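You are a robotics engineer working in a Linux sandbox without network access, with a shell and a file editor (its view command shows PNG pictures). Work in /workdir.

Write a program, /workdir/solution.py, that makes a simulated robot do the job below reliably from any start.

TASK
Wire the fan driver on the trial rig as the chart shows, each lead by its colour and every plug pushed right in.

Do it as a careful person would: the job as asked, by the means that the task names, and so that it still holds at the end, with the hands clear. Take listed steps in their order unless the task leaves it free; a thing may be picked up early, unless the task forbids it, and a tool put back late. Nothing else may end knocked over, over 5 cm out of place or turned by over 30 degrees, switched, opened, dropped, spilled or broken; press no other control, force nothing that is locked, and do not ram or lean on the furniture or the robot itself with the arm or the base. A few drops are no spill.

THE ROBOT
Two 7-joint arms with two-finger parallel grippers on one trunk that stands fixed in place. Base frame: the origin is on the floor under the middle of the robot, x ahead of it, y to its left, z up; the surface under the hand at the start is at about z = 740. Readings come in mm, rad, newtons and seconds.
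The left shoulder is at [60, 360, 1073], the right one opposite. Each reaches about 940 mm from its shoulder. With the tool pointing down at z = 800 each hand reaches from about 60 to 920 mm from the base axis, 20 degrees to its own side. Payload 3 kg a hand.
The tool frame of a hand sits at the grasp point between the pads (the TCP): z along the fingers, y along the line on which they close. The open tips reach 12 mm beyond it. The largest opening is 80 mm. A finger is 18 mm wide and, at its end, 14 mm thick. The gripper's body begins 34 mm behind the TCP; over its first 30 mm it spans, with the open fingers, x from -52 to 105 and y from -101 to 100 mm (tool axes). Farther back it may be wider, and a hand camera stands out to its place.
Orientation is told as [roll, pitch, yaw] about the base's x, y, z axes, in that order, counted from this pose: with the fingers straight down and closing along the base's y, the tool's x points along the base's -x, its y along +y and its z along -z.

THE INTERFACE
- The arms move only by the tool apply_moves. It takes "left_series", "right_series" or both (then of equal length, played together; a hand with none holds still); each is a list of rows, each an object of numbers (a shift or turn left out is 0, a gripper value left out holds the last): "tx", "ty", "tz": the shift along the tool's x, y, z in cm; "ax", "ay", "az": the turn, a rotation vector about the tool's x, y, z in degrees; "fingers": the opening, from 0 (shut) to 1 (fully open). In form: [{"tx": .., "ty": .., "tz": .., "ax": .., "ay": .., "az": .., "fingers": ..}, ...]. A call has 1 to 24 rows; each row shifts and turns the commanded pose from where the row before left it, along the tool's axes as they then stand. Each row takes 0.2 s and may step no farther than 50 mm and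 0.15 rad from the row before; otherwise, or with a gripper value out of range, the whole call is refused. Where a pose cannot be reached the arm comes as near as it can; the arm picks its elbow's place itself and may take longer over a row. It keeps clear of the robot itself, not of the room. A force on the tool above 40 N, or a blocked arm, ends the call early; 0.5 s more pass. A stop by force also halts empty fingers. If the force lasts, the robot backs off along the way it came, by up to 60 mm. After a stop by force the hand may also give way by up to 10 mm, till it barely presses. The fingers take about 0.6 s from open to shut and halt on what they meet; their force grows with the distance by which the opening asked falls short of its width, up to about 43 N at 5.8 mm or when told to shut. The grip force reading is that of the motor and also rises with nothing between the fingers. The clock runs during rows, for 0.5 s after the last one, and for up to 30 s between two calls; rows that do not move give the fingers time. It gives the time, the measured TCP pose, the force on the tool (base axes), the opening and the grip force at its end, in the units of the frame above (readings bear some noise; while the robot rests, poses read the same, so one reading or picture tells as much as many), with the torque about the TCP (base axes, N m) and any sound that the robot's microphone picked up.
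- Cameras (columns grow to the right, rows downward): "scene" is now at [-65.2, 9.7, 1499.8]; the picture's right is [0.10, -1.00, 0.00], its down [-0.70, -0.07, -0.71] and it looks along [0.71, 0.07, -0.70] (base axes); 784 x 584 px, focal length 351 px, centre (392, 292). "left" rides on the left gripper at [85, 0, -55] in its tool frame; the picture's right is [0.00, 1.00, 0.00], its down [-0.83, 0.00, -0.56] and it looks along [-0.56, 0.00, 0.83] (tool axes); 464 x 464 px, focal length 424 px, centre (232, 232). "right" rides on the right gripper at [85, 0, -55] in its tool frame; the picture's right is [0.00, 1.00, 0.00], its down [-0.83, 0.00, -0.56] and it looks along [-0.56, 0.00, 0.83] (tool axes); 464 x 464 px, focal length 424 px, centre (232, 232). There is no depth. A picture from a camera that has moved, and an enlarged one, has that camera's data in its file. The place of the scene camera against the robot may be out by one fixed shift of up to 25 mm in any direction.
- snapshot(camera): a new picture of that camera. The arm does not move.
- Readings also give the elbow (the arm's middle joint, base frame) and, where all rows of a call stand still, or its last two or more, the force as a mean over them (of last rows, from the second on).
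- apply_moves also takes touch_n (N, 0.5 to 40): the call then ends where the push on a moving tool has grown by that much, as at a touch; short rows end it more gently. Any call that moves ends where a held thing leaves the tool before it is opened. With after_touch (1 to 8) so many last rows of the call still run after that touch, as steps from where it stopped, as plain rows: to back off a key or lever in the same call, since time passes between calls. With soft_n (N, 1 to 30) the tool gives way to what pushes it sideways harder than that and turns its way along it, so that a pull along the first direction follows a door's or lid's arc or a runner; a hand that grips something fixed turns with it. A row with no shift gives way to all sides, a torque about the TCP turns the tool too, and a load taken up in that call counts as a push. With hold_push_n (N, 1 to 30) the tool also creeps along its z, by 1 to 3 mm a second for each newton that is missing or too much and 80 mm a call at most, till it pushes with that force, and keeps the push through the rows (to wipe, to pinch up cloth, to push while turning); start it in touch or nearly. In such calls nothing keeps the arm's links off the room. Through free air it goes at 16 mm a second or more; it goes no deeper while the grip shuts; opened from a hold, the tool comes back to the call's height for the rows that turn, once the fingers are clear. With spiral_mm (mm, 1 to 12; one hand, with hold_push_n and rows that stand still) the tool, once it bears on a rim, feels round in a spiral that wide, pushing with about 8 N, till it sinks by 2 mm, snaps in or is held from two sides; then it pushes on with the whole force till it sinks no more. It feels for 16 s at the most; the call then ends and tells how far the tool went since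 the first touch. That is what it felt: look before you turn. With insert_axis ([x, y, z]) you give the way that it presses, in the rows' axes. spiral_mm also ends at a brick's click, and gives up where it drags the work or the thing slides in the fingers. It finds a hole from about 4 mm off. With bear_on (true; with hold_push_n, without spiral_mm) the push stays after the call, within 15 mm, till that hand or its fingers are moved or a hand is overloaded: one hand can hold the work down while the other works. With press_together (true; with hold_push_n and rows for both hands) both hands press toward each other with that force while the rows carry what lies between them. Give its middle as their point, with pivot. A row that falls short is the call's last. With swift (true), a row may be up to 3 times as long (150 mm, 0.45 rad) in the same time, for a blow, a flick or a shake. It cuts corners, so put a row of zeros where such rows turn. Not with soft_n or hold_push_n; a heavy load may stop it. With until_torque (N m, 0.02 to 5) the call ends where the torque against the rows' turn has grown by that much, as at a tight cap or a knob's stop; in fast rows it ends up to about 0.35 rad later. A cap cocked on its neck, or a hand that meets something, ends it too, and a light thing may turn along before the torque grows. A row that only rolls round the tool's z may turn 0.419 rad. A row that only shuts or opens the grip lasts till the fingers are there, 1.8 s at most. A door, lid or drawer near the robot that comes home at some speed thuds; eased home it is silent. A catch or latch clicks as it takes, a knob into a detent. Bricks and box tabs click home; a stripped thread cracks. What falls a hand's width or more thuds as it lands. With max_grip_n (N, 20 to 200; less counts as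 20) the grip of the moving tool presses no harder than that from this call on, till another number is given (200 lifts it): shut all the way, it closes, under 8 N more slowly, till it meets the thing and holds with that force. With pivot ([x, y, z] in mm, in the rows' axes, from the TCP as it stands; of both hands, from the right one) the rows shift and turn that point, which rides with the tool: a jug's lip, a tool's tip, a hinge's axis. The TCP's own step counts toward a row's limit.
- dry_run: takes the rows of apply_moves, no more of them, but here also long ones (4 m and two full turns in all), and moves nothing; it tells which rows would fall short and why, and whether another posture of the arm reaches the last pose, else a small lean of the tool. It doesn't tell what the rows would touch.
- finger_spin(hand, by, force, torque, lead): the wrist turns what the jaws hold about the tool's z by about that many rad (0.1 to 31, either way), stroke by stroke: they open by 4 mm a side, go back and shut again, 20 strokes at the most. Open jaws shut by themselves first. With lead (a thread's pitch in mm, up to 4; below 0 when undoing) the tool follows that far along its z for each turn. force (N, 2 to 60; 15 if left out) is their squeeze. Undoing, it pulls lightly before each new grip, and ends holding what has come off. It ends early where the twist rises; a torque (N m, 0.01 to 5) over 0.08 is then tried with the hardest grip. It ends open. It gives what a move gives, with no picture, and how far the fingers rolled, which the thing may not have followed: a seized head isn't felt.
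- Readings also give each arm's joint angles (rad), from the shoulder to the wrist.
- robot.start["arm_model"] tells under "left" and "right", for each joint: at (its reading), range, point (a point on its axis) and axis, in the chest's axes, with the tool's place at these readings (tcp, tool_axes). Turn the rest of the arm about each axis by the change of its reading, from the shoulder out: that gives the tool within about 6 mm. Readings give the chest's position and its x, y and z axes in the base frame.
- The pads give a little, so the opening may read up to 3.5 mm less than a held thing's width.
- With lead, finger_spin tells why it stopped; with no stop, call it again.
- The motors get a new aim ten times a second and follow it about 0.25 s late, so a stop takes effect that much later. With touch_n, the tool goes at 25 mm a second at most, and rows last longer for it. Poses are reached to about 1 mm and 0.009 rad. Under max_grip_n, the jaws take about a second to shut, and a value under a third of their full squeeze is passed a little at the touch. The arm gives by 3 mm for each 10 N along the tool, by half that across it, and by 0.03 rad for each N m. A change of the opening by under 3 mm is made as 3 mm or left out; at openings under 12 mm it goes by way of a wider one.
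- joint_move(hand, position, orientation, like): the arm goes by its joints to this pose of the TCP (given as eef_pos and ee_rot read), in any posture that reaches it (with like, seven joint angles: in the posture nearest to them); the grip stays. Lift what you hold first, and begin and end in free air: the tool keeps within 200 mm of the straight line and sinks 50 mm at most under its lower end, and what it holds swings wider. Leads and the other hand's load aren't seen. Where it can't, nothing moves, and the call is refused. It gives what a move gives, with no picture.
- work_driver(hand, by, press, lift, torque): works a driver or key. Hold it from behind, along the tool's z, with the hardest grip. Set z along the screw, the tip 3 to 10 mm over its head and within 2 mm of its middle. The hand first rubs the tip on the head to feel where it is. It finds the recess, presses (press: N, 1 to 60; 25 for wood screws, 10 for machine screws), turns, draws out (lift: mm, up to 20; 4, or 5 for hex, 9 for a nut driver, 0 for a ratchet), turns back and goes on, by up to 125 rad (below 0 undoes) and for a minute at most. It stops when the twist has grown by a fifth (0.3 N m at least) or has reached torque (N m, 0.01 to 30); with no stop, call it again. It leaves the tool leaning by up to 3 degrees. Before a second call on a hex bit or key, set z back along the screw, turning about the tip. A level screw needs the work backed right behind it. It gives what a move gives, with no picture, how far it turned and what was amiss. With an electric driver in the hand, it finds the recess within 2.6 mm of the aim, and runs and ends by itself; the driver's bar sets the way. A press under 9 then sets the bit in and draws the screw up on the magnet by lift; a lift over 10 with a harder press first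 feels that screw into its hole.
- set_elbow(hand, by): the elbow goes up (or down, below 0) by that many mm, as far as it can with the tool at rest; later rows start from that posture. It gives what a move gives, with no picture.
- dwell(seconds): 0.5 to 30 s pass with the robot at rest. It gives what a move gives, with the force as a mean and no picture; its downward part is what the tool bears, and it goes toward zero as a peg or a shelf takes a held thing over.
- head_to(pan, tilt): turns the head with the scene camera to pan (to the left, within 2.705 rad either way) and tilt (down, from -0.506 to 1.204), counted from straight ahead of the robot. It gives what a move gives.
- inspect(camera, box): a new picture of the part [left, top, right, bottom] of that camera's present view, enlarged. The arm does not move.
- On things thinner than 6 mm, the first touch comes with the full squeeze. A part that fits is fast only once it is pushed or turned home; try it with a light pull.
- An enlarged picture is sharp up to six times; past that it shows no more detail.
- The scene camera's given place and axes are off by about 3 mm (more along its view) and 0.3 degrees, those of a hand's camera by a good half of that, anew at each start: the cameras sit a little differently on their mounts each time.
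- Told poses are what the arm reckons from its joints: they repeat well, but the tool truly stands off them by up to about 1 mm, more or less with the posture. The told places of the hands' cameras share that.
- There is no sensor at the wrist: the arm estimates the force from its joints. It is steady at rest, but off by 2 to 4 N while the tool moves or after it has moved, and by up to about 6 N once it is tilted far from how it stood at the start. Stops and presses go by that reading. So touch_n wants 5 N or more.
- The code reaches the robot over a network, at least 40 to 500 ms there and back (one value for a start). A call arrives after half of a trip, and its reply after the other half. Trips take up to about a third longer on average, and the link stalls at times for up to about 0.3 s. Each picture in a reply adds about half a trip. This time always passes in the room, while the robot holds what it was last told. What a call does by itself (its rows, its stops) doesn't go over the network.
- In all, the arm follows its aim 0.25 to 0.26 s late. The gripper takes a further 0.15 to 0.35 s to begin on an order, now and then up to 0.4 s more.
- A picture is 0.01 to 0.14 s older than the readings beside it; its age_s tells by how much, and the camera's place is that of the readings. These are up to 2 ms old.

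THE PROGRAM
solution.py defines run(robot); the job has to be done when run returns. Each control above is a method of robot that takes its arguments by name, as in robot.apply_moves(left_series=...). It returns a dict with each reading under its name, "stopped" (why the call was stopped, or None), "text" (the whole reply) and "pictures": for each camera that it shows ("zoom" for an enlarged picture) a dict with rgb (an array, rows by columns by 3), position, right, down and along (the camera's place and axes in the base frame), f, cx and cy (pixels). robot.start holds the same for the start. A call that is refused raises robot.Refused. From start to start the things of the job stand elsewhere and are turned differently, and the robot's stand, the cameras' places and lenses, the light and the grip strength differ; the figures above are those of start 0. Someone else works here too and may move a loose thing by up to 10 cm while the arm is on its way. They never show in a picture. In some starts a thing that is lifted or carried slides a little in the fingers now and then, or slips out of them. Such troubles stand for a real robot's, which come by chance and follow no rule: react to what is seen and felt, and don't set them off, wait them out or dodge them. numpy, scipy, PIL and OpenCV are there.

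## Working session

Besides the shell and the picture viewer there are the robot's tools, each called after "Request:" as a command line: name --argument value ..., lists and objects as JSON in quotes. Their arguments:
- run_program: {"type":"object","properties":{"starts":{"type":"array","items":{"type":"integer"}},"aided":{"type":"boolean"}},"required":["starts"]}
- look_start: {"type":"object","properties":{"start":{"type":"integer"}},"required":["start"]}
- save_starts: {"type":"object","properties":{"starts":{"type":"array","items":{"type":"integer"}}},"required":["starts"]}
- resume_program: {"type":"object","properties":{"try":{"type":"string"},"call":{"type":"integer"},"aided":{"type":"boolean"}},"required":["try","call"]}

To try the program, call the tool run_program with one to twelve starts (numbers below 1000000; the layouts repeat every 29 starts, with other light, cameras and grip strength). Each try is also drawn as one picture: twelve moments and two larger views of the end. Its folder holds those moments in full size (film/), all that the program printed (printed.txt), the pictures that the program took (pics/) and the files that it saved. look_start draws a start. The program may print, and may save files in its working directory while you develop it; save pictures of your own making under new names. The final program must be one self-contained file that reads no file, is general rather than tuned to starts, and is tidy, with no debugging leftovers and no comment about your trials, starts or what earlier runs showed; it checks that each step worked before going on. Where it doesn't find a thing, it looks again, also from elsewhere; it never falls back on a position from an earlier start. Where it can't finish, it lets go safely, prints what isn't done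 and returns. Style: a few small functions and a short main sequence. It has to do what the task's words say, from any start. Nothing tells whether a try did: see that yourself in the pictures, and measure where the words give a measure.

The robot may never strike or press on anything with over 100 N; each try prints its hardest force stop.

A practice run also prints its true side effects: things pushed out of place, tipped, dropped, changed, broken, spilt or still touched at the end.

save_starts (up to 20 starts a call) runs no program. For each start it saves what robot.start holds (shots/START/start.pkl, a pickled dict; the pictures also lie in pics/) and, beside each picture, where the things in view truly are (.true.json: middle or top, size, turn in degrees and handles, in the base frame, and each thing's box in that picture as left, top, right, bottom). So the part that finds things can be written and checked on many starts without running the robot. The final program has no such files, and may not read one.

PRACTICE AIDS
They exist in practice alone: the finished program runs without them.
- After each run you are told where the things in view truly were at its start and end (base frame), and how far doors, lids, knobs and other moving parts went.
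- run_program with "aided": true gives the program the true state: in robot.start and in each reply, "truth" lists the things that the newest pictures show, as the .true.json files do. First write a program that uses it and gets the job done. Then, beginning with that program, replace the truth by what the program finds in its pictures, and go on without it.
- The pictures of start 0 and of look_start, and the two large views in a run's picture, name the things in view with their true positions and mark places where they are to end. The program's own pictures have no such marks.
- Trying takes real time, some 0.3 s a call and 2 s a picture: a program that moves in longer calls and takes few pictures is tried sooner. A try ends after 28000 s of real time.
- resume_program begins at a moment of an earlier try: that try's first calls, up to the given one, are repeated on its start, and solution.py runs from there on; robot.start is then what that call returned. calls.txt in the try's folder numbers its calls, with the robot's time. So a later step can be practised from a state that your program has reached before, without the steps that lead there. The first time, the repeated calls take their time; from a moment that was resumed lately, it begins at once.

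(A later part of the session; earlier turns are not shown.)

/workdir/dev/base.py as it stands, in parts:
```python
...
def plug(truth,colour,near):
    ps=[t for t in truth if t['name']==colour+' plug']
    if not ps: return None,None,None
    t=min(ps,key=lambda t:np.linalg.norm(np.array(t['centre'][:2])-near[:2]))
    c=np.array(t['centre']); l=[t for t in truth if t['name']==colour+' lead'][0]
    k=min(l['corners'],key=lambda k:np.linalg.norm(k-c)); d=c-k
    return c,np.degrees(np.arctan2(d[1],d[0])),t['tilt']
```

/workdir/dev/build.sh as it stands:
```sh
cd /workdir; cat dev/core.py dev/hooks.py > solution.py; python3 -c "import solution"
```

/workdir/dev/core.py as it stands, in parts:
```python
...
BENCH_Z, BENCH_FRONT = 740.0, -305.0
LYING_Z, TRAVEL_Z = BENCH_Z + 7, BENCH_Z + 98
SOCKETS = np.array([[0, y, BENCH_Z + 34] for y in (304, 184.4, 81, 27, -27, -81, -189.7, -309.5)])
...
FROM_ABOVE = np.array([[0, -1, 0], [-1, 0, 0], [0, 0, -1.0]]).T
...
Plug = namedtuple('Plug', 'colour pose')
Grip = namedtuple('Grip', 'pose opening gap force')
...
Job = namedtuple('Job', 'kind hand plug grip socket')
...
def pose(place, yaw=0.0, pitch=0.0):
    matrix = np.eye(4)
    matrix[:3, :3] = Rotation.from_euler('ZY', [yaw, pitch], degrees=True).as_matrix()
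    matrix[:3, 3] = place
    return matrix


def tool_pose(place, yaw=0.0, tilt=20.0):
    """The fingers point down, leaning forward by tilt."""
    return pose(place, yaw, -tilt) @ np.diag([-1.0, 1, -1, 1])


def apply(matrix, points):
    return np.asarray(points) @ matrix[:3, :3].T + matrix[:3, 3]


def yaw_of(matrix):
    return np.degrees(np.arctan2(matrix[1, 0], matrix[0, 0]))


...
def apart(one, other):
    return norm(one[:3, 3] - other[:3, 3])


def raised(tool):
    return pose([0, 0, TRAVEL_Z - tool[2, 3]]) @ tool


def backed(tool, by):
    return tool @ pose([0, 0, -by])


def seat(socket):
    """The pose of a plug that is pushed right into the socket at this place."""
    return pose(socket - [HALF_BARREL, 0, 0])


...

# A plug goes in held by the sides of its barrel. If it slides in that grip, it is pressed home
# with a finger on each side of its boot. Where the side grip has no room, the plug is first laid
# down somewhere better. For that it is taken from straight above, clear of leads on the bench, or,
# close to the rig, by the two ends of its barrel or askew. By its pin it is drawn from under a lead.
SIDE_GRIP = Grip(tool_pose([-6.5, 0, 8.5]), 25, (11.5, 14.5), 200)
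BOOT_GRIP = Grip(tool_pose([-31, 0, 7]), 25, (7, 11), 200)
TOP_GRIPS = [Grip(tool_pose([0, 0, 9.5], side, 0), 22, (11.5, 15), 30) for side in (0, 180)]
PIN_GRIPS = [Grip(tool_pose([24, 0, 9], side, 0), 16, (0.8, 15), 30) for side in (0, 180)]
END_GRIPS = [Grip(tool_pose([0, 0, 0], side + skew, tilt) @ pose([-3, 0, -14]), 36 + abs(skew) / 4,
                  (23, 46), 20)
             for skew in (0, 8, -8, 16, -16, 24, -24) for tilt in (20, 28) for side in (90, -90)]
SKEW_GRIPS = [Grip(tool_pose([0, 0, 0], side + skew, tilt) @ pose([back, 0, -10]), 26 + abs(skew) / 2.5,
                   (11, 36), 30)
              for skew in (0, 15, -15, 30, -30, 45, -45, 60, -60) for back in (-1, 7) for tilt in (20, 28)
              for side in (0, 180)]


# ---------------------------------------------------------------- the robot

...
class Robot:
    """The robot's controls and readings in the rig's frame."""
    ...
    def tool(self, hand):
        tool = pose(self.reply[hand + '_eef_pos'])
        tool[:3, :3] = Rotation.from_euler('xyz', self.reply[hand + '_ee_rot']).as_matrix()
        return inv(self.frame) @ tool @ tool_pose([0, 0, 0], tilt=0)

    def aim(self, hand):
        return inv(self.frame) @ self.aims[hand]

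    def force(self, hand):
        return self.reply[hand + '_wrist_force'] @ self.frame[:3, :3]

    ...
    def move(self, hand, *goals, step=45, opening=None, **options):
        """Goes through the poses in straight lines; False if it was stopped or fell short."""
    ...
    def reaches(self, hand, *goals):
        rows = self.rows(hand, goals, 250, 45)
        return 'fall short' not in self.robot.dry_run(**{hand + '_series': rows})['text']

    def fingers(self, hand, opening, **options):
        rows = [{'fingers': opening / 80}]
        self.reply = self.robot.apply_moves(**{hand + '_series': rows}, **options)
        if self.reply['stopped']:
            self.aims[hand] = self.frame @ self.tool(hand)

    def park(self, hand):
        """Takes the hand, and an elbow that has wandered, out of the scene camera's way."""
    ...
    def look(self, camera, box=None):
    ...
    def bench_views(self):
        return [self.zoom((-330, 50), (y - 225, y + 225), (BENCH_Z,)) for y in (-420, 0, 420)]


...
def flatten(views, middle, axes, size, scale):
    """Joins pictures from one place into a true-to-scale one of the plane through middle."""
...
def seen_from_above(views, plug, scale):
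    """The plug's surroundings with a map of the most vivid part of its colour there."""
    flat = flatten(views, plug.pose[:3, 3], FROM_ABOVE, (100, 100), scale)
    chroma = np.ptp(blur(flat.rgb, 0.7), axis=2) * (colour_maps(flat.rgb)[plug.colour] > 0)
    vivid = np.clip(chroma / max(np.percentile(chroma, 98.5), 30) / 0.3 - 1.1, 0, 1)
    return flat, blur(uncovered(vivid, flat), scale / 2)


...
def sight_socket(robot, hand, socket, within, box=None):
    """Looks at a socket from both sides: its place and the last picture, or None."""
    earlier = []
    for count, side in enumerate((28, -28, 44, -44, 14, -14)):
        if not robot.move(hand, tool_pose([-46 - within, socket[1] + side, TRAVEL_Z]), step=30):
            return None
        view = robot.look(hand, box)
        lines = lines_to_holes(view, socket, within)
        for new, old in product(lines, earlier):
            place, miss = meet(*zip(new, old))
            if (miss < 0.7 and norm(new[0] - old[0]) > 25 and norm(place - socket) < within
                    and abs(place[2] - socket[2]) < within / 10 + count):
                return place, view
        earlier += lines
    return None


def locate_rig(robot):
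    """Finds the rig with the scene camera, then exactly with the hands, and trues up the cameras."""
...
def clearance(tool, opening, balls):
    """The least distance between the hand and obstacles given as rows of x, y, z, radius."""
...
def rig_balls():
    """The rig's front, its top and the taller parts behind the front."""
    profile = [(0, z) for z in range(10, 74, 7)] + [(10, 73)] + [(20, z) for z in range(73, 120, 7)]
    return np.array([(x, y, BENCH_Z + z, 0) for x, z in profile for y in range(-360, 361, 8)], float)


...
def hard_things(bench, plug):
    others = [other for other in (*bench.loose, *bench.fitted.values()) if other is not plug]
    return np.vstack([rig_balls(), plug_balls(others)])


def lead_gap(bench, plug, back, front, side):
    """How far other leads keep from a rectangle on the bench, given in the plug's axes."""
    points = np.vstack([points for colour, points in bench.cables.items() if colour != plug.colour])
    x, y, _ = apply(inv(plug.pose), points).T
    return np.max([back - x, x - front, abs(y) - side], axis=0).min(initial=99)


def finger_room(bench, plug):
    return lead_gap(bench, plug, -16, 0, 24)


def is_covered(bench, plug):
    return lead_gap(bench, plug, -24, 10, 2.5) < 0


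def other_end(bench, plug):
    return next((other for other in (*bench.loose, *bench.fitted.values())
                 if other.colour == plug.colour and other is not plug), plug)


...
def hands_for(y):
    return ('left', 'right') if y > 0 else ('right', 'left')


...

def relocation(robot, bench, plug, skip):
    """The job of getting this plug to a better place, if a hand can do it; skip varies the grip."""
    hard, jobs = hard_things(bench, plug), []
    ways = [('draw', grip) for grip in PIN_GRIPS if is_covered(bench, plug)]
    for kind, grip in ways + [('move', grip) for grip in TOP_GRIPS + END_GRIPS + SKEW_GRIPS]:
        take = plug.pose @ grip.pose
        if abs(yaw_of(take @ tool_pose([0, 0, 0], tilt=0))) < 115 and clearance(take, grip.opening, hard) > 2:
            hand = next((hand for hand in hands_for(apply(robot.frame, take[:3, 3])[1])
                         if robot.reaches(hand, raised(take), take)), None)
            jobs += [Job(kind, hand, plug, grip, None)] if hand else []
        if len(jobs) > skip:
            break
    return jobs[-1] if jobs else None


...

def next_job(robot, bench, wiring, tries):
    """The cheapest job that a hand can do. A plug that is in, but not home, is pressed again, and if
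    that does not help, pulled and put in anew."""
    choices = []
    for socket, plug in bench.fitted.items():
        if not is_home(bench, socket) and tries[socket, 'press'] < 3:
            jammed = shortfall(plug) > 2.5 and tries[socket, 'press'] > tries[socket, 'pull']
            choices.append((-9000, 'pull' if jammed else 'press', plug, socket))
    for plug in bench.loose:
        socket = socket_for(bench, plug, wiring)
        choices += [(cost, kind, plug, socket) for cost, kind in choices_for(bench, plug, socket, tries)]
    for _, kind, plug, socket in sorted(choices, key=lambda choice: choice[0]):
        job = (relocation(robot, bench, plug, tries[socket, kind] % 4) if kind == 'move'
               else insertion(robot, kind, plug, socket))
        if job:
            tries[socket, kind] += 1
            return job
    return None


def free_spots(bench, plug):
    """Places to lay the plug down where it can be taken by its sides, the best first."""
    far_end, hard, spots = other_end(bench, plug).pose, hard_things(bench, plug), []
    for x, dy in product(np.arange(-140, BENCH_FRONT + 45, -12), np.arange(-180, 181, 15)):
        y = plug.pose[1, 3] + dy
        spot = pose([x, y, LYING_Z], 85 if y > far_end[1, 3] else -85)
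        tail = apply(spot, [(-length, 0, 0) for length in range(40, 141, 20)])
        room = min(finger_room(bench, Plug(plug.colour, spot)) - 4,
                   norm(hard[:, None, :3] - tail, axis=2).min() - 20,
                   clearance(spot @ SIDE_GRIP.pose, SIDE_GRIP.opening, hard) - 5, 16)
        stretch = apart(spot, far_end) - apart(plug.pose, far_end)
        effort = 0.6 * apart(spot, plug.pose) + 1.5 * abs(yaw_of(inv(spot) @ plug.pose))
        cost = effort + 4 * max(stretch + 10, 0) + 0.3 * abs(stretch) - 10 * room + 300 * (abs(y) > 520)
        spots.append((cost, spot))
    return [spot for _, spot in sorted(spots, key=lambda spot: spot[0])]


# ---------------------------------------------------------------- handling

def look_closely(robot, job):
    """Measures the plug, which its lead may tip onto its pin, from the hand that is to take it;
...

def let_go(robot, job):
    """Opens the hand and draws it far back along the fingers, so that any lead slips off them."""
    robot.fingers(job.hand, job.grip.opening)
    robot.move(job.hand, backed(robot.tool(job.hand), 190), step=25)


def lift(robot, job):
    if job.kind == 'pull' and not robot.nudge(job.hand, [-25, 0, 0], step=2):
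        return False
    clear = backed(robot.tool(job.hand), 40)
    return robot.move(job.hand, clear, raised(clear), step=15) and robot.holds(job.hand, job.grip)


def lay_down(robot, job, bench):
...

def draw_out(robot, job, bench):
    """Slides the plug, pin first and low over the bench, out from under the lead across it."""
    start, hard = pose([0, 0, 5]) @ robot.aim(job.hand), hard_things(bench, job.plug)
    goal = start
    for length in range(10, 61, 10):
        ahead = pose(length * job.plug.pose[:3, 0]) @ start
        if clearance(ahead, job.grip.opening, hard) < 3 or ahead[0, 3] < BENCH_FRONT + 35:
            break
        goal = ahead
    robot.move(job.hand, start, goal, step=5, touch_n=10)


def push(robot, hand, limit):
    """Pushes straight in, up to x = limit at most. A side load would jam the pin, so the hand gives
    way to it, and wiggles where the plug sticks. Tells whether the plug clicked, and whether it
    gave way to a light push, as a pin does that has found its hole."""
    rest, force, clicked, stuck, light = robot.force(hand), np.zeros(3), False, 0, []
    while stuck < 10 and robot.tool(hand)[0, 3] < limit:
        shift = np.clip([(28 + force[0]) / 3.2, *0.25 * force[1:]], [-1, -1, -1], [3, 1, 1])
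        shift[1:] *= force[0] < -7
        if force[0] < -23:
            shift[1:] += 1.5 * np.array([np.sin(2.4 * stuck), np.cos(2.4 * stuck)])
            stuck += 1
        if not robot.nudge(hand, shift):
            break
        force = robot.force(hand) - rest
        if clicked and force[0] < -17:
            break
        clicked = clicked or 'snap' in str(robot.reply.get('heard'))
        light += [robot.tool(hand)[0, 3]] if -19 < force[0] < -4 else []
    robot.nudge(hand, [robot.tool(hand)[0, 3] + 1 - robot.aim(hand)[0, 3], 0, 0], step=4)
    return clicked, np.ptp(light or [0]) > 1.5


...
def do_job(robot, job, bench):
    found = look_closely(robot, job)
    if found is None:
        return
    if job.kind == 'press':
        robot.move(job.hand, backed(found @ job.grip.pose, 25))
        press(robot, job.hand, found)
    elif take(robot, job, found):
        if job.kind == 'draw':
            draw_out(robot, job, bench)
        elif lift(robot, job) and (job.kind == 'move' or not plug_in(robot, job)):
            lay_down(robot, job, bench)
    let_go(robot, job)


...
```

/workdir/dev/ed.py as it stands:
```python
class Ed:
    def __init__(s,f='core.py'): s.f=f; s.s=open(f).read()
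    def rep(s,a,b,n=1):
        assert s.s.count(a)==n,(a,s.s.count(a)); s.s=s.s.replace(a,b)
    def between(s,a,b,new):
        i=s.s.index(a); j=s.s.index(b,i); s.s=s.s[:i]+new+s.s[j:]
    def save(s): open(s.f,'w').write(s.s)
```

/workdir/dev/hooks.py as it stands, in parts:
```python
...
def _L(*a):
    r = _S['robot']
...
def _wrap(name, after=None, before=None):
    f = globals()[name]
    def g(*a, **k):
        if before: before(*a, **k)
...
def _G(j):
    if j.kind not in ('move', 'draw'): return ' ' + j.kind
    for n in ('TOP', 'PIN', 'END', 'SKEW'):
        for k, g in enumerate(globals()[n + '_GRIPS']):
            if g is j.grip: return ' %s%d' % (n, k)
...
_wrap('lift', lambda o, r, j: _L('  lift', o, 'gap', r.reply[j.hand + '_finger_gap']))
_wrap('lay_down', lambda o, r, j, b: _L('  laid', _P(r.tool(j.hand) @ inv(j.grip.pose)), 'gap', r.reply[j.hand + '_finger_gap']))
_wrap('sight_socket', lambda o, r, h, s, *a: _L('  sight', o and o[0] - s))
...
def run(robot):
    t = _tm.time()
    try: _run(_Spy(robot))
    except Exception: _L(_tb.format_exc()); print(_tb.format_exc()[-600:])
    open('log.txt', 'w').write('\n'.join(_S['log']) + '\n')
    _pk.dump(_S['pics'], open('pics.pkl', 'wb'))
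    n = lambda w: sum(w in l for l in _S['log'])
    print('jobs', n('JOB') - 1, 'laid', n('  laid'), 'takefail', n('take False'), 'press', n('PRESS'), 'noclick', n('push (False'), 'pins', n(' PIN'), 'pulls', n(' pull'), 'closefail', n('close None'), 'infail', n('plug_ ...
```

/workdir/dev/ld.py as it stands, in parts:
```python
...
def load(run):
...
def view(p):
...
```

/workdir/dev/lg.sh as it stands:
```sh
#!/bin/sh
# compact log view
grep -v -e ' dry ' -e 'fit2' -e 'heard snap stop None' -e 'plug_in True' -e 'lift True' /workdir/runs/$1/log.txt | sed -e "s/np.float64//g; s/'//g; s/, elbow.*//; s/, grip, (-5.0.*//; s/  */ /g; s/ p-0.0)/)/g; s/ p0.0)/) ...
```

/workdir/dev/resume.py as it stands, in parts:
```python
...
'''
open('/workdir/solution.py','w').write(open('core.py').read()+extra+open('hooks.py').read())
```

View /workdir/dev/a.png

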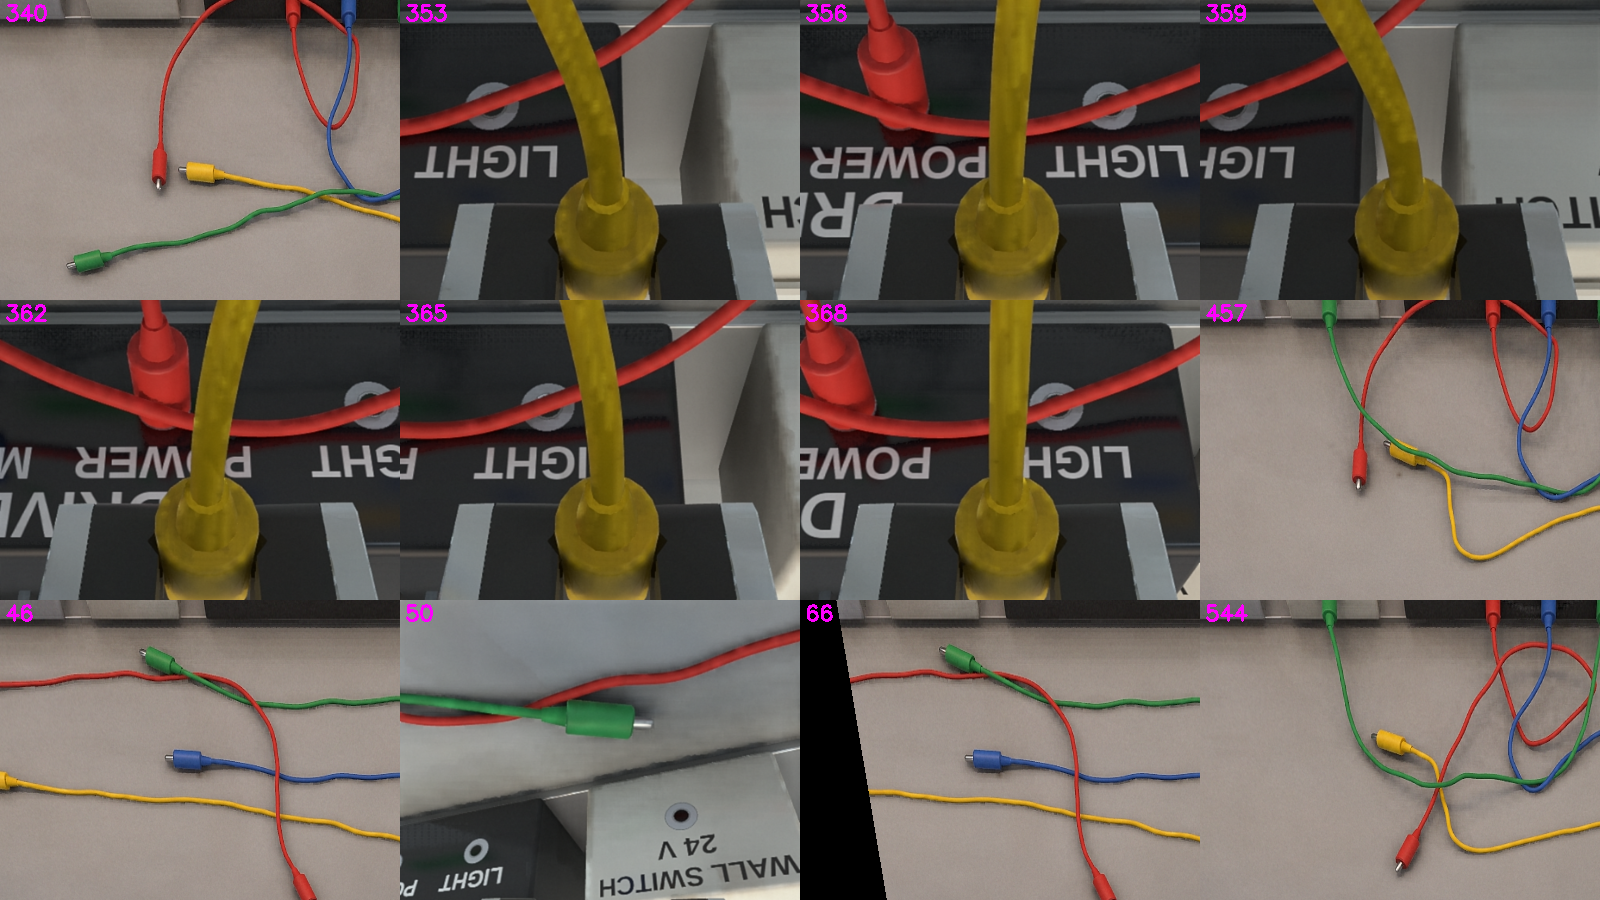

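```bash
cd /workdir/dev; cp core.py core_v4.py; cat > e35.py <<'EOF'
from ed import Ed
e=Ed('core.py')
e.between('# A plug goes in held by','# ---------------------------------------------------------------- the robot','''# A plug goes in held by the sides of its barrel. If it slides in that grip, it is pressed home
# with a finger on each side of its boot. Where the side grip has no room, the plug is first laid
# down somewhere better, taken from straight above or, close to the rig, by the ends of its barrel.
# It is drawn from under another lead by its pin, and away from the foot of the rig by its own lead.
SIDE_GRIP = Grip(tool_pose([-6.5, 0, 8.5]), 25, (11.5, 14.5), 200)
BOOT_GRIP = Grip(tool_pose([-31, 0, 7]), 25, (7, 11), 200)
TOP_GRIPS = [Grip(tool_pose([0, 0, 9.5], side, 0), 22, (11.5, 15), 30) for side in (0, 180)]
END_GRIPS = [Grip(tool_pose([0, 0, 0], side + skew, tilt) @ pose([-3, 0, -14]), 37, (23, 29), 20)
             for skew in (0, 8, -8) for tilt in (20, 28) for side in (90, -90)]
PIN_GRIPS = [Grip(tool_pose([24, 0, 9], side, 0), 16, (0.8, 15), 30) for side in (0, 180)]
LEAD_GRIPS = [Grip(tool_pose([0, 0, 5.5], side + skew, 0), 30, (0.8, 8), 20)
              for skew in (0, 25, -25) for side in (0, 180)]


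''')
e.rep('''    return lead_gap(bench, plug, -16, 0, 24)
''','''    """How far other leads keep from the fingers' places and from running under the barrel."""
    return min(lead_gap(bench, plug, -16, 0, 24), 3 * lead_gap(bench, plug, -22, 12, 8))
''')
e.between('def relocation(','def next_job(','''def holds_on_lead(bench, plug):
    """Places where the plug's lead can be gripped, as if a plug lay there, the best first."""
    points, trail, holds = bench.cables[plug.colour], [apply(plug.pose, [-25, 0, 0])], []
    for reach in range(40, 400, 15):
        ring = points[abs(norm(points - plug.pose[:3, 3], axis=1) - reach) < 3]
        if len(ring):
            nearest = ring[norm(ring - trail[-1], axis=1).argmin()]
            trail.append(ring[norm(ring - nearest, axis=1) < 7].mean(0))
    for before, place, after in zip(trail, trail[1:], trail[2:]):
        hold = Plug(plug.colour, pose(place, np.degrees(np.arctan2(*(before - after)[1::-1]))))
        holds.append((apart(hold.pose, plug.pose) - 20 * min(lead_gap(bench, hold, -12, 12, 30), 0), hold))
    return [hold for _, hold in sorted(holds, key=lambda hold: hold[0])]


def relocation(robot, bench, plug, attempt):
    """The job of getting this plug to a better place, if a hand can do it."""
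    ways = [('draw', plug, grip) for grip in PIN_GRIPS if is_covered(bench, plug)]
    ways += [('move', plug, grip) for grip in TOP_GRIPS + END_GRIPS]
    if plug.pose[0, 3] > -100:
        drags = [('drag', hold, grip) for hold in holds_on_lead(bench, plug) for grip in LEAD_GRIPS]
        ways = drags + ways if attempt % 2 else ways + drags
    hard = hard_things(bench, plug)
    for kind, thing, grip in ways:
        take = thing.pose @ grip.pose
        if abs(yaw_of(take @ tool_pose([0, 0, 0], tilt=0))) < 115 and clearance(take, grip.opening, hard) > 2:
            for hand in hands_for(apply(robot.frame, take[:3, 3])[1]):
                if robot.reaches(hand, raised(take), take):
                    return Job(kind, hand, thing, grip, None)
    return None


def choices_for(bench, plug, socket, tries):
    """What can be done with a loose plug, as pairs of cost and kind. Plugs too near the rig are
    moved first; inner ones go in before outer ones, and no lead is to come down on a plug."""
    take, far_end = plug.pose @ SIDE_GRIP.pose, other_end(bench, plug).pose
    inserts, moves, covered = tries[socket, 'insert'], tries[socket, 'move'], is_covered(bench, plug)
    if clearance(take, SIDE_GRIP.opening, rig_balls()) < 4:
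        return [(200 * moves + 600 * covered - 3 * plug.pose[0, 3] - 1000, 'move')]
    pull = max(0, apart(seat(SOCKETS[socket]), far_end) - apart(plug.pose, far_end))
    cost = abs(plug.pose[1, 3]) + pull + 600 * covered
    if clearance(take, SIDE_GRIP.opening, hard_things(bench, plug)) < 2:
        return [(cost + 400 * moves + 200, 'move')]
    buries = any(abs(other.pose[1, 3] - SOCKETS[socket, 1]) < 75 and other.pose[0, 3] > -250
                 for other in bench.loose if other.colour != plug.colour)
    tangled = finger_room(bench, plug) < 1 or covered
    return [(cost + 300 * inserts + 400 * buries + 1100 * tangled, 'insert'),
            (cost + 400 * moves - 200 * inserts + (200 if tangled else 800), 'move')]


''')
e.rep("relocation(robot, bench, plug, tries[socket, kind] % 4)","relocation(robot, bench, plug, tries[socket, kind])")
e.between('def free_spots(','# ---------------------------------------------------------------- handling','''def free_spots(bench, plug):
    """Places to lay the plug down where it can be taken by its sides, the best first. A plug that
    points away from the rig is turned back further, since its lead will spring."""
    far_end, hard, spots = other_end(bench, plug).pose, hard_things(bench, plug), []
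    yaw = np.clip(170 - abs(yaw_of(plug.pose)), 55, 85)
    for x, dy in product(np.arange(-128, BENCH_FRONT + 45, -12), np.arange(-150, 151, 15)):
        y = plug.pose[1, 3] + dy
        spot = pose([x, y, LYING_Z], yaw if y > far_end[1, 3] else -yaw)
        tail = apply(spot, [(-length, 0, 0) for length in range(40, 141, 20)])
        room = min(finger_room(bench, Plug(plug.colour, spot)) - 4,
                   norm(hard[:, None, :3] - tail, axis=2).min() - 20,
                   clearance(spot @ SIDE_GRIP.pose, SIDE_GRIP.opening, hard) - 10, 14)
        stretch = apart(spot, far_end) - apart(plug.pose, far_end)
        effort = 0.6 * apart(spot, plug.pose) + 1.5 * abs(yaw_of(inv(spot) @ plug.pose))
        cost = effort + 4 * max(stretch + 10, 0) + 0.7 * abs(stretch) - 10 * room + 300 * (abs(y) > 520)
        spots.append((cost, spot))
    return [spot for _, spot in sorted(spots, key=lambda spot: spot[0])]


''')
e.rep('''        return None
    seen = [seen_from_above([robot.look(hand)], plug, 3)]''','''        return None
    if job.kind == 'drag':
        return plug.pose
    seen = [seen_from_above([robot.look(hand)], plug, 3)]''')
e.between('def draw_out(','def push(','''def slide(robot, job, bench):
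    """Pulls a plug low over the bench: pin first from under a lead, or by its lead from the rig."""
    ahead, hard = job.plug.pose[:3, 0], hard_things(bench, job.plug)
    shift = 60 * ahead if job.kind == 'draw' else -80 * (ahead + [1, 0, 0])
    start = goal = pose([0, 0, 9]) @ robot.aim(job.hand)
    for share in np.linspace(0.1, 1, 10):
        further = pose(share * shift) @ start
        if clearance(further, 5, hard) < 2 or further[0, 3] < BENCH_FRONT + 35:
            break
        goal = further
    robot.move(job.hand, start, goal, step=5, touch_n=10)


''')
e.rep('''        if job.kind == 'draw':
            draw_out(robot, job, bench)''','''        if job.kind in ('draw', 'drag'):
            slide(robot, job, bench)''')
e.save()
e=Ed('hooks.py')
e.rep("if j.kind not in ('move', 'draw'): return","if j.kind not in ('move', 'draw', 'drag'): return")
e.rep("('TOP', 'PIN', 'END', 'SKEW')","('TOP', 'PIN', 'END', 'LEAD')")
e.rep("'pins', n(' PIN'),","'pins', n(' PIN'), 'drags', n(' LEAD'),")
e.rep("_wrap('lay_down',","_wrap('slide', lambda o, r, j, b: _L('  slid', r.tool(j.hand)[:3, 3], 'gap', r.reply[j.hand + '_finger_gap']))\n_wrap('lay_down',")
e.save()
EOF
python3 e35.py; grep -n joint_move ../runs/024_start30/calls.txt | head -20; sed -n 55,60p ../runs/024_start30/calls.txt; sed -n 122,128p ../runs/024_start32/calls.txt; python3 resume.py 024_start30; cd ..; python3 -c "import solution"
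```

```text
43:43 61.2 s joint_move
110:110 148.3 s joint_move
147:147 189.5 s joint_move
184:184 235.0 s joint_move
276:276 339.7 s joint_move
313:313 382.4 s joint_move
55 75.8 s apply_moves
56 77.2 s apply_moves
57 79.4 s apply_moves
58 81.1 s apply_moves
59 81.2 s inspect
60 81.4 s inspect
122 180.7 s apply_moves
123 182.3 s apply_moves
124 184.9 s apply_moves
125 188.3 s apply_moves
126 190.1 s joint_move
127 190.4 s inspect
128 190.8 s inspect
```

Request:
resume_program --try "024_start30" --call 58 --aided true

```text
start 30: the program ran to its end; ended at 599 s after 424 calls; force stops 0; side effects: none; picture: runs/025_start30/film.png
truly, at the start (base frame, mm): red lead middle [639.0, 73.0, 743.0]; red plug middle [639.0, 329.0, 747.0], turned 180.0 degrees; red plug middle [640.0, -183.0, 747.0], turned 1.0 degrees; blue lead middle [727.0, -136.0, 743.0]; blue plug middle [731.0, 80.0, 747.0], turned 170.0 degrees; blue plug middle [723.0, -353.0, 747.0], turned 4.0 degrees; green lead middle [549.0, 3.0, 743.0]; green plug middle [604.0, 247.0, 747.0], turned 166.0 degrees; green plug middle [488.0, -238.0, 747.0], turned -12.0 degrees; yellow lead middle [524.0, -80.0, 743.0]; yellow plug middle [517.0, 222.0, 747.0], turned 1.0 degrees; yellow plug middle [534.0, -381.0, 747.0], turned -179.0 degrees
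truly, at the end (base frame, mm): red lead middle [647.0, 137.0, 754.0]; red plug middle [746.0, 305.0, 774.0], turned -90.0 degrees; red plug middle [746.0, 27.0, 774.0], turned -89.0 degrees; blue lead middle [643.0, -90.0, 755.0]; blue plug middle [746.0, -27.0, 774.0], turned 88.0 degrees; blue plug middle [746.0, -190.0, 774.0], turned -93.0 degrees; green lead middle [630.0, 51.0, 754.0]; green plug middle [746.0, 185.0, 774.0], turned 84.0 degrees; green plug middle [746.0, -81.0, 774.0], turned -102.0 degrees; yellow lead middle [622.0, -118.0, 753.0]; yellow plug middle [746.0, 81.0, 774.0], turned -87.0 degrees; yellow plug middle [746.0, -310.0, 773.0], turned -104.0 degrees
jobs 16 laid 1 takefail 0 press 0 noclick 0 pins 0 drags 7 pulls 0 closefail 0 infail 0 stops 0 clock 599 real 667
```

```bash
cd /workdir; cat > dev/lj.sh <<'EOF'
#!/bin/sh
# jobs and troubles only
sh /workdir/dev/lg.sh $1 300 | sed -E 's/^ *[0-9.]+ //; s/apply_moves heard None stop stopped in//; s/the force on the tool changed by as much as was asked.*/touch/; s/the force on the tool passed its limit at ([0-9]+ N).*/LIMIT \1/; s/socket, None, //; s/socket, /s/; s/(push \(False, \w+\)).*/\1/' | awk -v a=${2:-0} -v b=${3:-9999} '{c=substr($1,2)+0} c>=a && c<=b' | grep -e JOB -e False -e None -e LIMIT -e laid -e slid -e thud -e Trace -e Error | sed -E 's/JOB \((l|r)[a-z]*, /\1 /; s/\.[0-9]( |\))/\1/g' | cut -c1-90
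EOF
sh dev/lj.sh 025_start30; cd dev; python3 resume.py 024_start32
```

```text
c9 r blue, (-61 -181 y-12), LEAD0, room 28)
c16 slid [ -93 -177 761.3] gap 3.2
c23 r blue, (-75 -189 y-18), LEAD0, room 15)
c30 slid [ -90. -186 761.1] gap 3.0
c37 r blue, (-62 -203 y-31), LEAD2, room 28)
c44 slid [ -91 -194 762. ] gap 3.2
c51 r blue, (-61 -213 y-44), LEAD2, room 33)
c58 slid [ -87 -202 762.2] gap 3.0
c65 r blue, (-63 -221 y-39), LEAD2, room 36)
c72 slid [ -91 -211 761.9] gap 3.2
c79 r blue, (-61 -229 y-27), LEAD2, room 43)
c86 slid [ -91 -221 761.2] gap 3.2
c94 l yellow, (-242 220 y89), s2, insert, room 37)
c131 r blue, (-204 -38 y71), TOP0, room -8)
c144 laid (-174 -55 747 y85 p0) gap 12.7
c151 l blue, (-175 -53 y61), s4, insert, room 18)
c187 l green, (-155 245 y77), s1, insert, room 3)
c223 r blue, (-66 -253 y-34), LEAD2, room 53)
c231 slid [-213 -208 760.9] gap 3.2
c238 r red, (-120 -183 y-90), s3, insert, room 43)
c274 r green, (-265 -199 y-103), s5, insert, room 3)
c311 r blue, (-162 -246 y-46), s6, insert, room 41)
c348 l red, (-126 361 y79), s0, insert, room 99)
c388 r yellow, (-225 -373 y-81), s7, insert, room 99)
c424 JOB None
```

Request:
resume_program --try "024_start32" --call 126 --aided true

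```text
start 32: the program ran to its end; ended at 857 s after 434 calls; force stops 0; side effects: none; picture: runs/026_start32/film.png
truly, at the start (base frame, mm): red lead middle [609.0, -108.0, 743.0]; red plug middle [508.0, 107.0, 747.0], turned 40.0 degrees; red plug middle [613.0, -360.0, 747.0], turned 176.0 degrees; blue lead middle [549.0, 67.0, 744.0]; blue plug middle [543.0, 284.0, 747.0], turned 1.0 degrees; blue plug middle [536.0, -148.0, 747.0], turned 176.0 degrees; green lead middle [643.0, 107.0, 743.0]; green plug middle [647.0, 359.0, 747.0], turned 178.0 degrees; green plug middle [639.0, -144.0, 747.0], turned -1.0 degrees; yellow lead middle [498.0, 69.0, 743.0]; yellow plug middle [580.0, 351.0, 747.0], turned -18.0 degrees; yellow plug middle [475.0, -225.0, 747.0], turned 168.0 degrees
truly, at the end (base frame, mm): red lead middle [601.0, 131.0, 760.0]; red plug middle [696.0, 305.0, 774.0], turned 90.0 degrees; red plug middle [696.0, 27.0, 774.0], turned 90.0 degrees; blue lead middle [623.0, -54.0, 764.0]; blue plug middle [695.0, -27.0, 773.0], turned -87.0 degrees; blue plug middle [696.0, -190.0, 774.0], turned -91.0 degrees; green lead middle [594.0, 78.0, 753.0]; green plug middle [696.0, 185.0, 773.0], turned 93.0 degrees; green plug middle [696.0, -81.0, 774.0], turned 88.0 degrees; yellow lead middle [636.0, -79.0, 764.0]; yellow plug middle [696.0, 80.0, 773.0], turned -92.0 degrees; yellow plug middle [696.0, -310.0, 774.0], turned -91.0 degrees
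jobs 15 laid 4 takefail 2 press 0 noclick 0 pins 0 drags 3 pulls 0 closefail 0 infail 0 stops 6 clock 856 real 1076
```

Request:
resume_program --try "024_start32" --call 532 --aided true

```text
start 32: the program ran to its end; ended at 1033 s after 160 calls; force stops 7, the hardest at 63 N; side effects: none; picture: runs/027_start32/film.png
truly, at the start (base frame, mm): red lead middle [609.0, -108.0, 743.0]; red plug middle [508.0, 107.0, 747.0], turned 40.0 degrees; red plug middle [613.0, -360.0, 747.0], turned 176.0 degrees; blue lead middle [549.0, 67.0, 744.0]; blue plug middle [543.0, 284.0, 747.0], turned 1.0 degrees; blue plug middle [536.0, -148.0, 747.0], turned 176.0 degrees; green lead middle [643.0, 107.0, 743.0]; green plug middle [647.0, 359.0, 747.0], turned 178.0 degrees; green plug middle [639.0, -144.0, 747.0], turned -1.0 degrees; yellow lead middle [498.0, 69.0, 743.0]; yellow plug middle [580.0, 351.0, 747.0], turned -18.0 degrees; yellow plug middle [475.0, -225.0, 747.0], turned 168.0 degrees
truly, at the end (base frame, mm): red lead middle [596.0, 136.0, 756.0]; red plug middle [696.0, 304.0, 774.0], turned -88.0 degrees; red plug middle [696.0, 27.0, 774.0], turned 87.0 degrees; blue lead middle [590.0, -91.0, 755.0]; blue plug middle [696.0, -27.0, 774.0], turned -88.0 degrees; blue plug middle [696.0, -190.0, 774.0], turned -91.0 degrees; green lead middle [579.0, 44.0, 760.0]; green plug middle [696.0, 184.0, 774.0], turned 88.0 degrees; green plug middle [695.0, -82.0, 774.0], turned 98.0 degrees; yellow lead middle [614.0, -87.0, 755.0]; yellow plug middle [696.0, 81.0, 773.0], turned 91.0 degrees; yellow plug middle [696.0, -310.0, 774.0], turned -106.0 degrees
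jobs 6 laid 1 takefail 1 press 0 noclick 0 pins 0 drags 3 pulls 0 closefail 0 infail 0 stops 10 clock 1031 real 502
```

```bash
cd /workdir; sh dev/lj.sh 026_start32; echo; sh dev/lj.sh 027_start32
```

```text
c9 l yellow, (-83 39 y-37), LEAD0, room 8)
c16 slid [-114 47 763.6] gap 3.4
c23 l yellow, (-222 48 y41), LEAD0, room 17)
c28 slid [-265 34 761.5] gap 3.1
c35 r yellow, (-39 -34 y68), END3, room 3)
c48 laid (-231 9 749 y84 p0) gap 28.2
c76 r blue, (-214 -124 y-66), END2, room -8)
c87 laid (-128 -170 749 y-85) gap 26.4
c95 r green, (-197 -129 y-81), TOP0, room -8)
c108 laid (-129 -101 747 y-85 p-0) gap 12.7
c115 r blue, (-111 -161 y-82), s6, insert, room 23)
c149 r green, (-130 -103 y-61), s5, insert, room 10)
c184 l green, (-221 293 y98), s1, insert, room 99)
c221 r red, (-137 -358 y-78), s3, insert, room 99)
c257 l red, (-218 162 y90), s0, insert, room 8)
c305 l yellow, (-60 165 y11), LEAD0, room 7)
c308 take False gap 29 z 758.7
c315 l yellow, (-94 183 y151), TOP1, room -5)
c328 laid (-213 183 748 y55 p0) gap 12.7
c336 l yellow, (-211 195 y131), s2, insert, room 33)
c341 take False gap 24 z 764.1
c349 r yellow, (-238 -241 y-74), s7, insert, room 99)
c392 r yellow, (-198 72 y150), s2, insert, room 3)
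c434 JOB None

c9 l yellow, (-105 23 y29), LEAD0, room 4)
c16 slid [-196 -1 762.2] gap 3.1
c18 !!  row 6 (left hand): LIMIT 57 N
c19 !!  row 3 (left hand): LIMIT 63 N
c20 !! joint_move heard None stop stopped (left hand): LIMIT 50 N
c24 !!  row 2 (left hand): LIMIT 61 N
c27 !! apply_moves heard pop stop stopped in row 2 (left hand): LIMIT 49 N
c34 l green, (-68 180 y6), LEAD0, room 7)
c40 take False gap 0 z 752.5
c47 r green, (-57 -60 y18), s5, insert, room 8)
c90 l yellow, (-150 47 y21), LEAD0, room 8)
c95 slid [-206. 38 766.1] gap 3.1
c97 !!  row 7 (left hand): LIMIT 49 N
c102 l yellow, (-109 26 y-18), TOP0, room -8)
c115 laid (-238 -64 751 y84 p0) gap 13.0
c123 r yellow, (-226 -60 y-28), s2, insert, room 35)
c160 JOB None
```

```bash
cd /workdir; sh dev/lg.sh 027_start32 200 | sed -E 's/^ *[0-9.]+ //; s/apply_moves heard None stop stopped in//; s/the force on the tool changed by as much as was asked.*/touch/; s/the force on the tool passed its limit at ([0-9]+ N).*/LIMIT \1/' | awk '{c=substr($1,2)+0} (c>=8&&c<=34)||(c>=89&&c<=101)' | cut -c1-120; ls runs/027_start32/film; cd dev; python3 - <<'EOF'
from ld import *
P=load('027_start32'); print([(k,p['camera']) for k,p in P.items() if k<35 or 85<k<103])
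ims=[]
for c in (8,23,33):
    cs=[k for k,p in P.items() if p['camera']=='scene' and c-2<=k<=c]
    if not cs: c=max(k for k,p in P.items() if p['camera']=='scene' and k<=c); cs=[c-2,c-1,c]
    im=flatten([view(P[k]) for k in cs],(-140,30,LYING_Z),FROM_ABOVE,(400,320),1.3).rgb.copy(); cv2.putText(im,str(c),(5,20),0,0.7,(255,0,255),2); ims.append(im)
Image.fromarray(np.hstack(ims)).save('a.png')
EOF
```

```text
c8 SURVEY y(-21 17 y6) | in 0:0.0,0.2 1:-0.1,0.2 3:0.1,0.1 4:0.1,-0.1 5:0.1,0.0 6:0.4,-0.0 7:-0.2,0.0
c9 JOB (left, yellow, (-105.3 23.5 y29), socket, None, LEAD0, room 4)
c10 off left [-1.2 0.6 -2.4] ang 0.5 F [-1. 0.2 -0.4]
c10 close (-105.3 23.5 y29) true [-18.3 17.6 758. ] t127
c14 off left [-1.6 2. -0.3] ang 0.3 F [-3. 0. 2.1]
c15 take True gap 3.1 z 752.1
c16 !!  row 24 (left hand): touch
c16 off left [58.1 15.2 0.6] ang 0.1 F [ 5.5 -2.8 0.6]
c16 slid [-196.2 -1.2 762.2] gap 3.1
c18 !!  row 6 (left hand): LIMIT 57 N
c18 off left [ 17.4 1. -99.6] ang 2.2 F [10. -4.6 -6.2]
c19 !!  row 3 (left hand): LIMIT 63 N
c19 off left [ 91.1 -462.8 -201.3] ang 29.0 F [10.5 -6.7 -6.8]
c20 !! joint_move heard None stop stopped (left hand): LIMIT 50 N
c24 !!  row 2 (left hand): LIMIT 61 N
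c24 off left [ -26.5 -410.1 -136.6] ang 31.7 F [ 12.8 -16.6 -10.8]
c27 !! apply_moves heard pop stop stopped in row 2 (left hand): LIMIT 49 N
c27 off left [ -22.1 -198.3 -124.2] ang 29.5 F [ 0.5 -0.9 -0.6]
c33 SURVEY y(-88 21 y-22) g(-18 248 y-35) g(-59 269 y171) | in 3:7.2,0.1 0:0.2,0.3 4:0.2,-0.0 6:0.4,-0.0 7:-0.3,-0.0
c34 JOB (left, green, (-68.0 180.0 y6), socket, None, LEAD0, room 7)
c89 SURVEY y(-86 24 y-13) | in 0:-0.0,0.2 1:-0.1,-0.5 3:0.4,0.1 4:-0.4,0.0 5:0.3,-0.0 6:0.2,-0.0 7:-0.4,-0.0
c90 JOB (left, yellow, (-150.7 47.7 y21), socket, None, LEAD0, room 8)
c91 off left [1.6 2. 0.6] ang 0.2 F [ 0.3 0.1 -1.9]
c91 close (-150.7 47.7 y21) true [-91.3 24.7 751. ] t109
c93 !!  row 14 (left hand): touch
c93 off left [0.4 0.1 3.8] ang 0.1 F [ 0.8 -0.6 1. ]
c94 take True gap 3.1 z 756.3
c95 !!  row 17 (left hand): touch
c95 off left [52.4 11. 0.8] ang 0.6 F [ 3.5 1.2 -1.7]
c95 slid [-206. 38.3 766.1] gap 3.1
c97 !!  row 7 (left hand): LIMIT 49 N
c97 off left [ 17.2 0.3 -69.2] ang 2.9 F [11.6 -4.4 -8.7]
c98 off left [ 5.7 1.9 -2.5] ang 1.0 F [ 0.6 -0.2 -0.5]
c101 SURVEY y(-110 26 y-18) | in 0:-0.0,0.1 1:-0.1,-0.9 3:0.4,0.1 4:-0.3,-0.0 5:-0.7,-1.0 6:0.2,-0.0 7:-0.2,-0.0
00_188s.png
01_224s.png
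02_264s.png
03_312s.png
04_367s.png
05_435s.png
06_511s.png
07_600s.png
08_703s.png
09_787s.png
10_919s.png
11_1033s.png
[(4, 'scene'), (5, 'scene'), (6, 'scene'), (7, 'scene'), (8, 'scene'), (21, 'scene'), (22, 'scene'), (23, 'scene'), (26, 'left'), (29, 'left'), (32, 'left'), (87, 'scene'), (88, 'scene'), (89, 'scene'), (99, 'scene'), (100, 'scene'), (101, 'scene')]
```

View /workdir/dev/a.png

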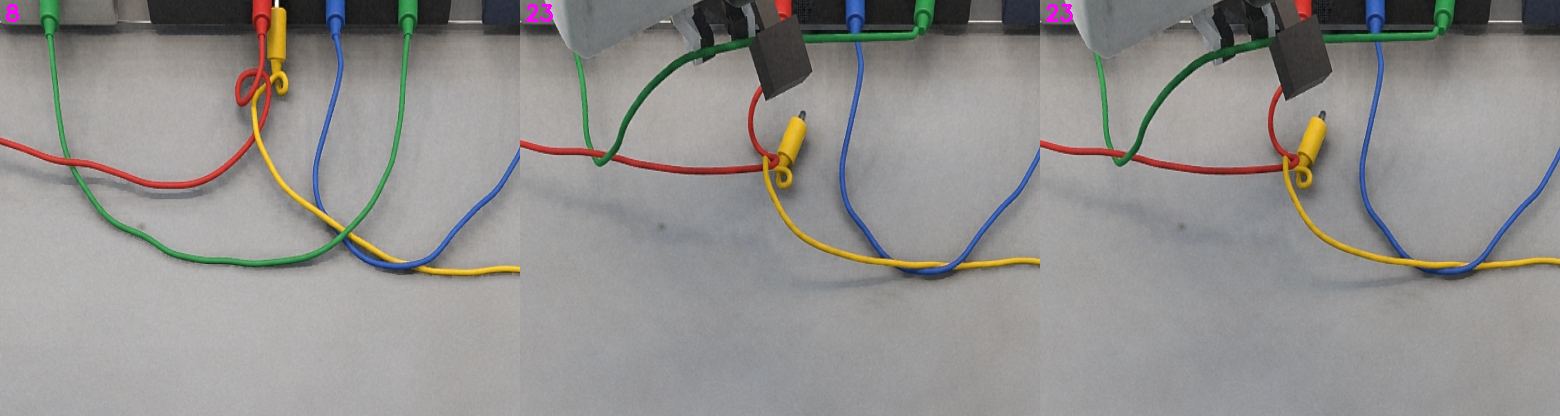

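```bash
cd /workdir/dev; cat > e36.py <<'EOF'
from ed import Ed
e=Ed('core.py')
e.between('def let_go(','def lift(','''def let_go(robot, job):
    """Opens the hand and draws it far back along the fingers, so that any lead slips off them. One
    that stays caught is given slack and tipped off."""
    hand = job.hand
    robot.fingers(hand, job.grip.opening)
    for pull in (12, 16, 24):
        robot.move(hand, backed(robot.tool(hand), 170), step=25, touch_n=pull)
        if not robot.reply['stopped']:
            break
        robot.move(hand, tool_pose([-70, robot.tool(hand)[1, 3], TRAVEL_Z], tilt=35), step=15)


''')
e.rep('''    shift = 60 * ahead if job.kind == 'draw' else -80 * (ahead + [1, 0, 0])
    start = goal = pose([0, 0, 9]) @ robot.aim(job.hand)
''','''    shift, height = (60 * ahead, 5) if job.kind == 'draw' else (-65 * (ahead + [1, 0, 0]), 22)
    start = goal = pose([0, 0, height]) @ robot.aim(job.hand)
''')
e.save()
EOF
python3 e36.py; python3 resume.py 024_start32; cat >> ../solution.py <<'EOF'

def _run(robot):
    r = Robot(robot); r.frame = np.eye(4)
    head = r.turn_head; r.turn_head = lambda *a: None
    locate_rig(r); r.scene = r.look('scene'), r.frame
    let_go(r, Job('drag', 'left', None, LEAD_GRIPS[0], None))
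    _L('after', r.tool('left')[:3, 3], r.force('left'))
    r.park('left'); r.bench_views()
EOF
sed -n 545,551p ../runs/027_start32/calls.txt; wc -l ../runs/027_start32/calls.txt
```

```text
545 799.5 s dwell
546 800.5 s apply_moves
547 802.7 s apply_moves
548 808.3 s apply_moves
549 815.0 s apply_moves
550 817.8 s apply_moves
551 820.0 s apply_moves
692 ../runs/027_start32/calls.txt
```

Request:
resume_program --try "027_start32" --call 548 --aided true

```text
start 32: the program ran to its end; ended at 834 s after 9 calls; force stops 0; side effects: none; picture: runs/028_start32/film.png
truly, at the start (base frame, mm): red lead middle [609.0, -108.0, 743.0]; red plug middle [508.0, 107.0, 747.0], turned 40.0 degrees; red plug middle [613.0, -360.0, 747.0], turned 176.0 degrees; blue lead middle [549.0, 67.0, 744.0]; blue plug middle [543.0, 284.0, 747.0], turned 1.0 degrees; blue plug middle [536.0, -148.0, 747.0], turned 176.0 degrees; green lead middle [643.0, 107.0, 743.0]; green plug middle [647.0, 359.0, 747.0], turned 178.0 degrees; green plug middle [639.0, -144.0, 747.0], turned -1.0 degrees; yellow lead middle [498.0, 69.0, 743.0]; yellow plug middle [580.0, 351.0, 747.0], turned -18.0 degrees; yellow plug middle [475.0, -225.0, 747.0], turned 168.0 degrees
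truly, at the end (base frame, mm): red lead middle [599.0, 138.0, 757.0]; red plug middle [696.0, 305.0, 774.0], turned -90.0 degrees; red plug middle [696.0, 27.0, 774.0], turned 87.0 degrees; blue lead middle [588.0, -95.0, 756.0]; blue plug middle [696.0, -27.0, 774.0], turned -89.0 degrees; blue plug middle [696.0, -190.0, 774.0], turned -90.0 degrees; green lead middle [579.0, 44.0, 759.0]; green plug middle [696.0, 184.0, 774.0], turned 91.0 degrees; green plug middle [696.0, -80.0, 774.0], turned 83.0 degrees; yellow lead middle [556.0, -135.0, 751.0]; yellow plug middle [618.0, 14.0, 751.0], turned -107.0 degrees; yellow plug middle [696.0, -310.0, 774.0], turned -108.0 degrees
jobs -1 laid 0 takefail 0 press 0 noclick 0 pins 0 drags 0 pulls 0 closefail 0 infail 0 stops 1 clock 832 real 54
```

```bash
cd /workdir; sh dev/lg.sh 028_start32 160
```

```text
 808.3 c0 RIG True (709.3 -0.6 0.0 y0) shift [ -0.7 -14.9 -14.4]
 815.4 c3 !! apply_moves heard None stop stopped in row 3 (left hand): the force on the tool changed by as much as was asked; the commanded pose now lies on the
 818.6 c3 off left [ 3.3 0.4 -121.2] ang 1.0 F [ 7.9 -2.4 -4.3]
 829.1 c5 after [-171. -1.4 977.3] [ 1.2 -0.3 -2. ]
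```

```bash
cd /workdir; sh dev/build.sh; python3 -c "import solution"
```

```text
(no output)
```

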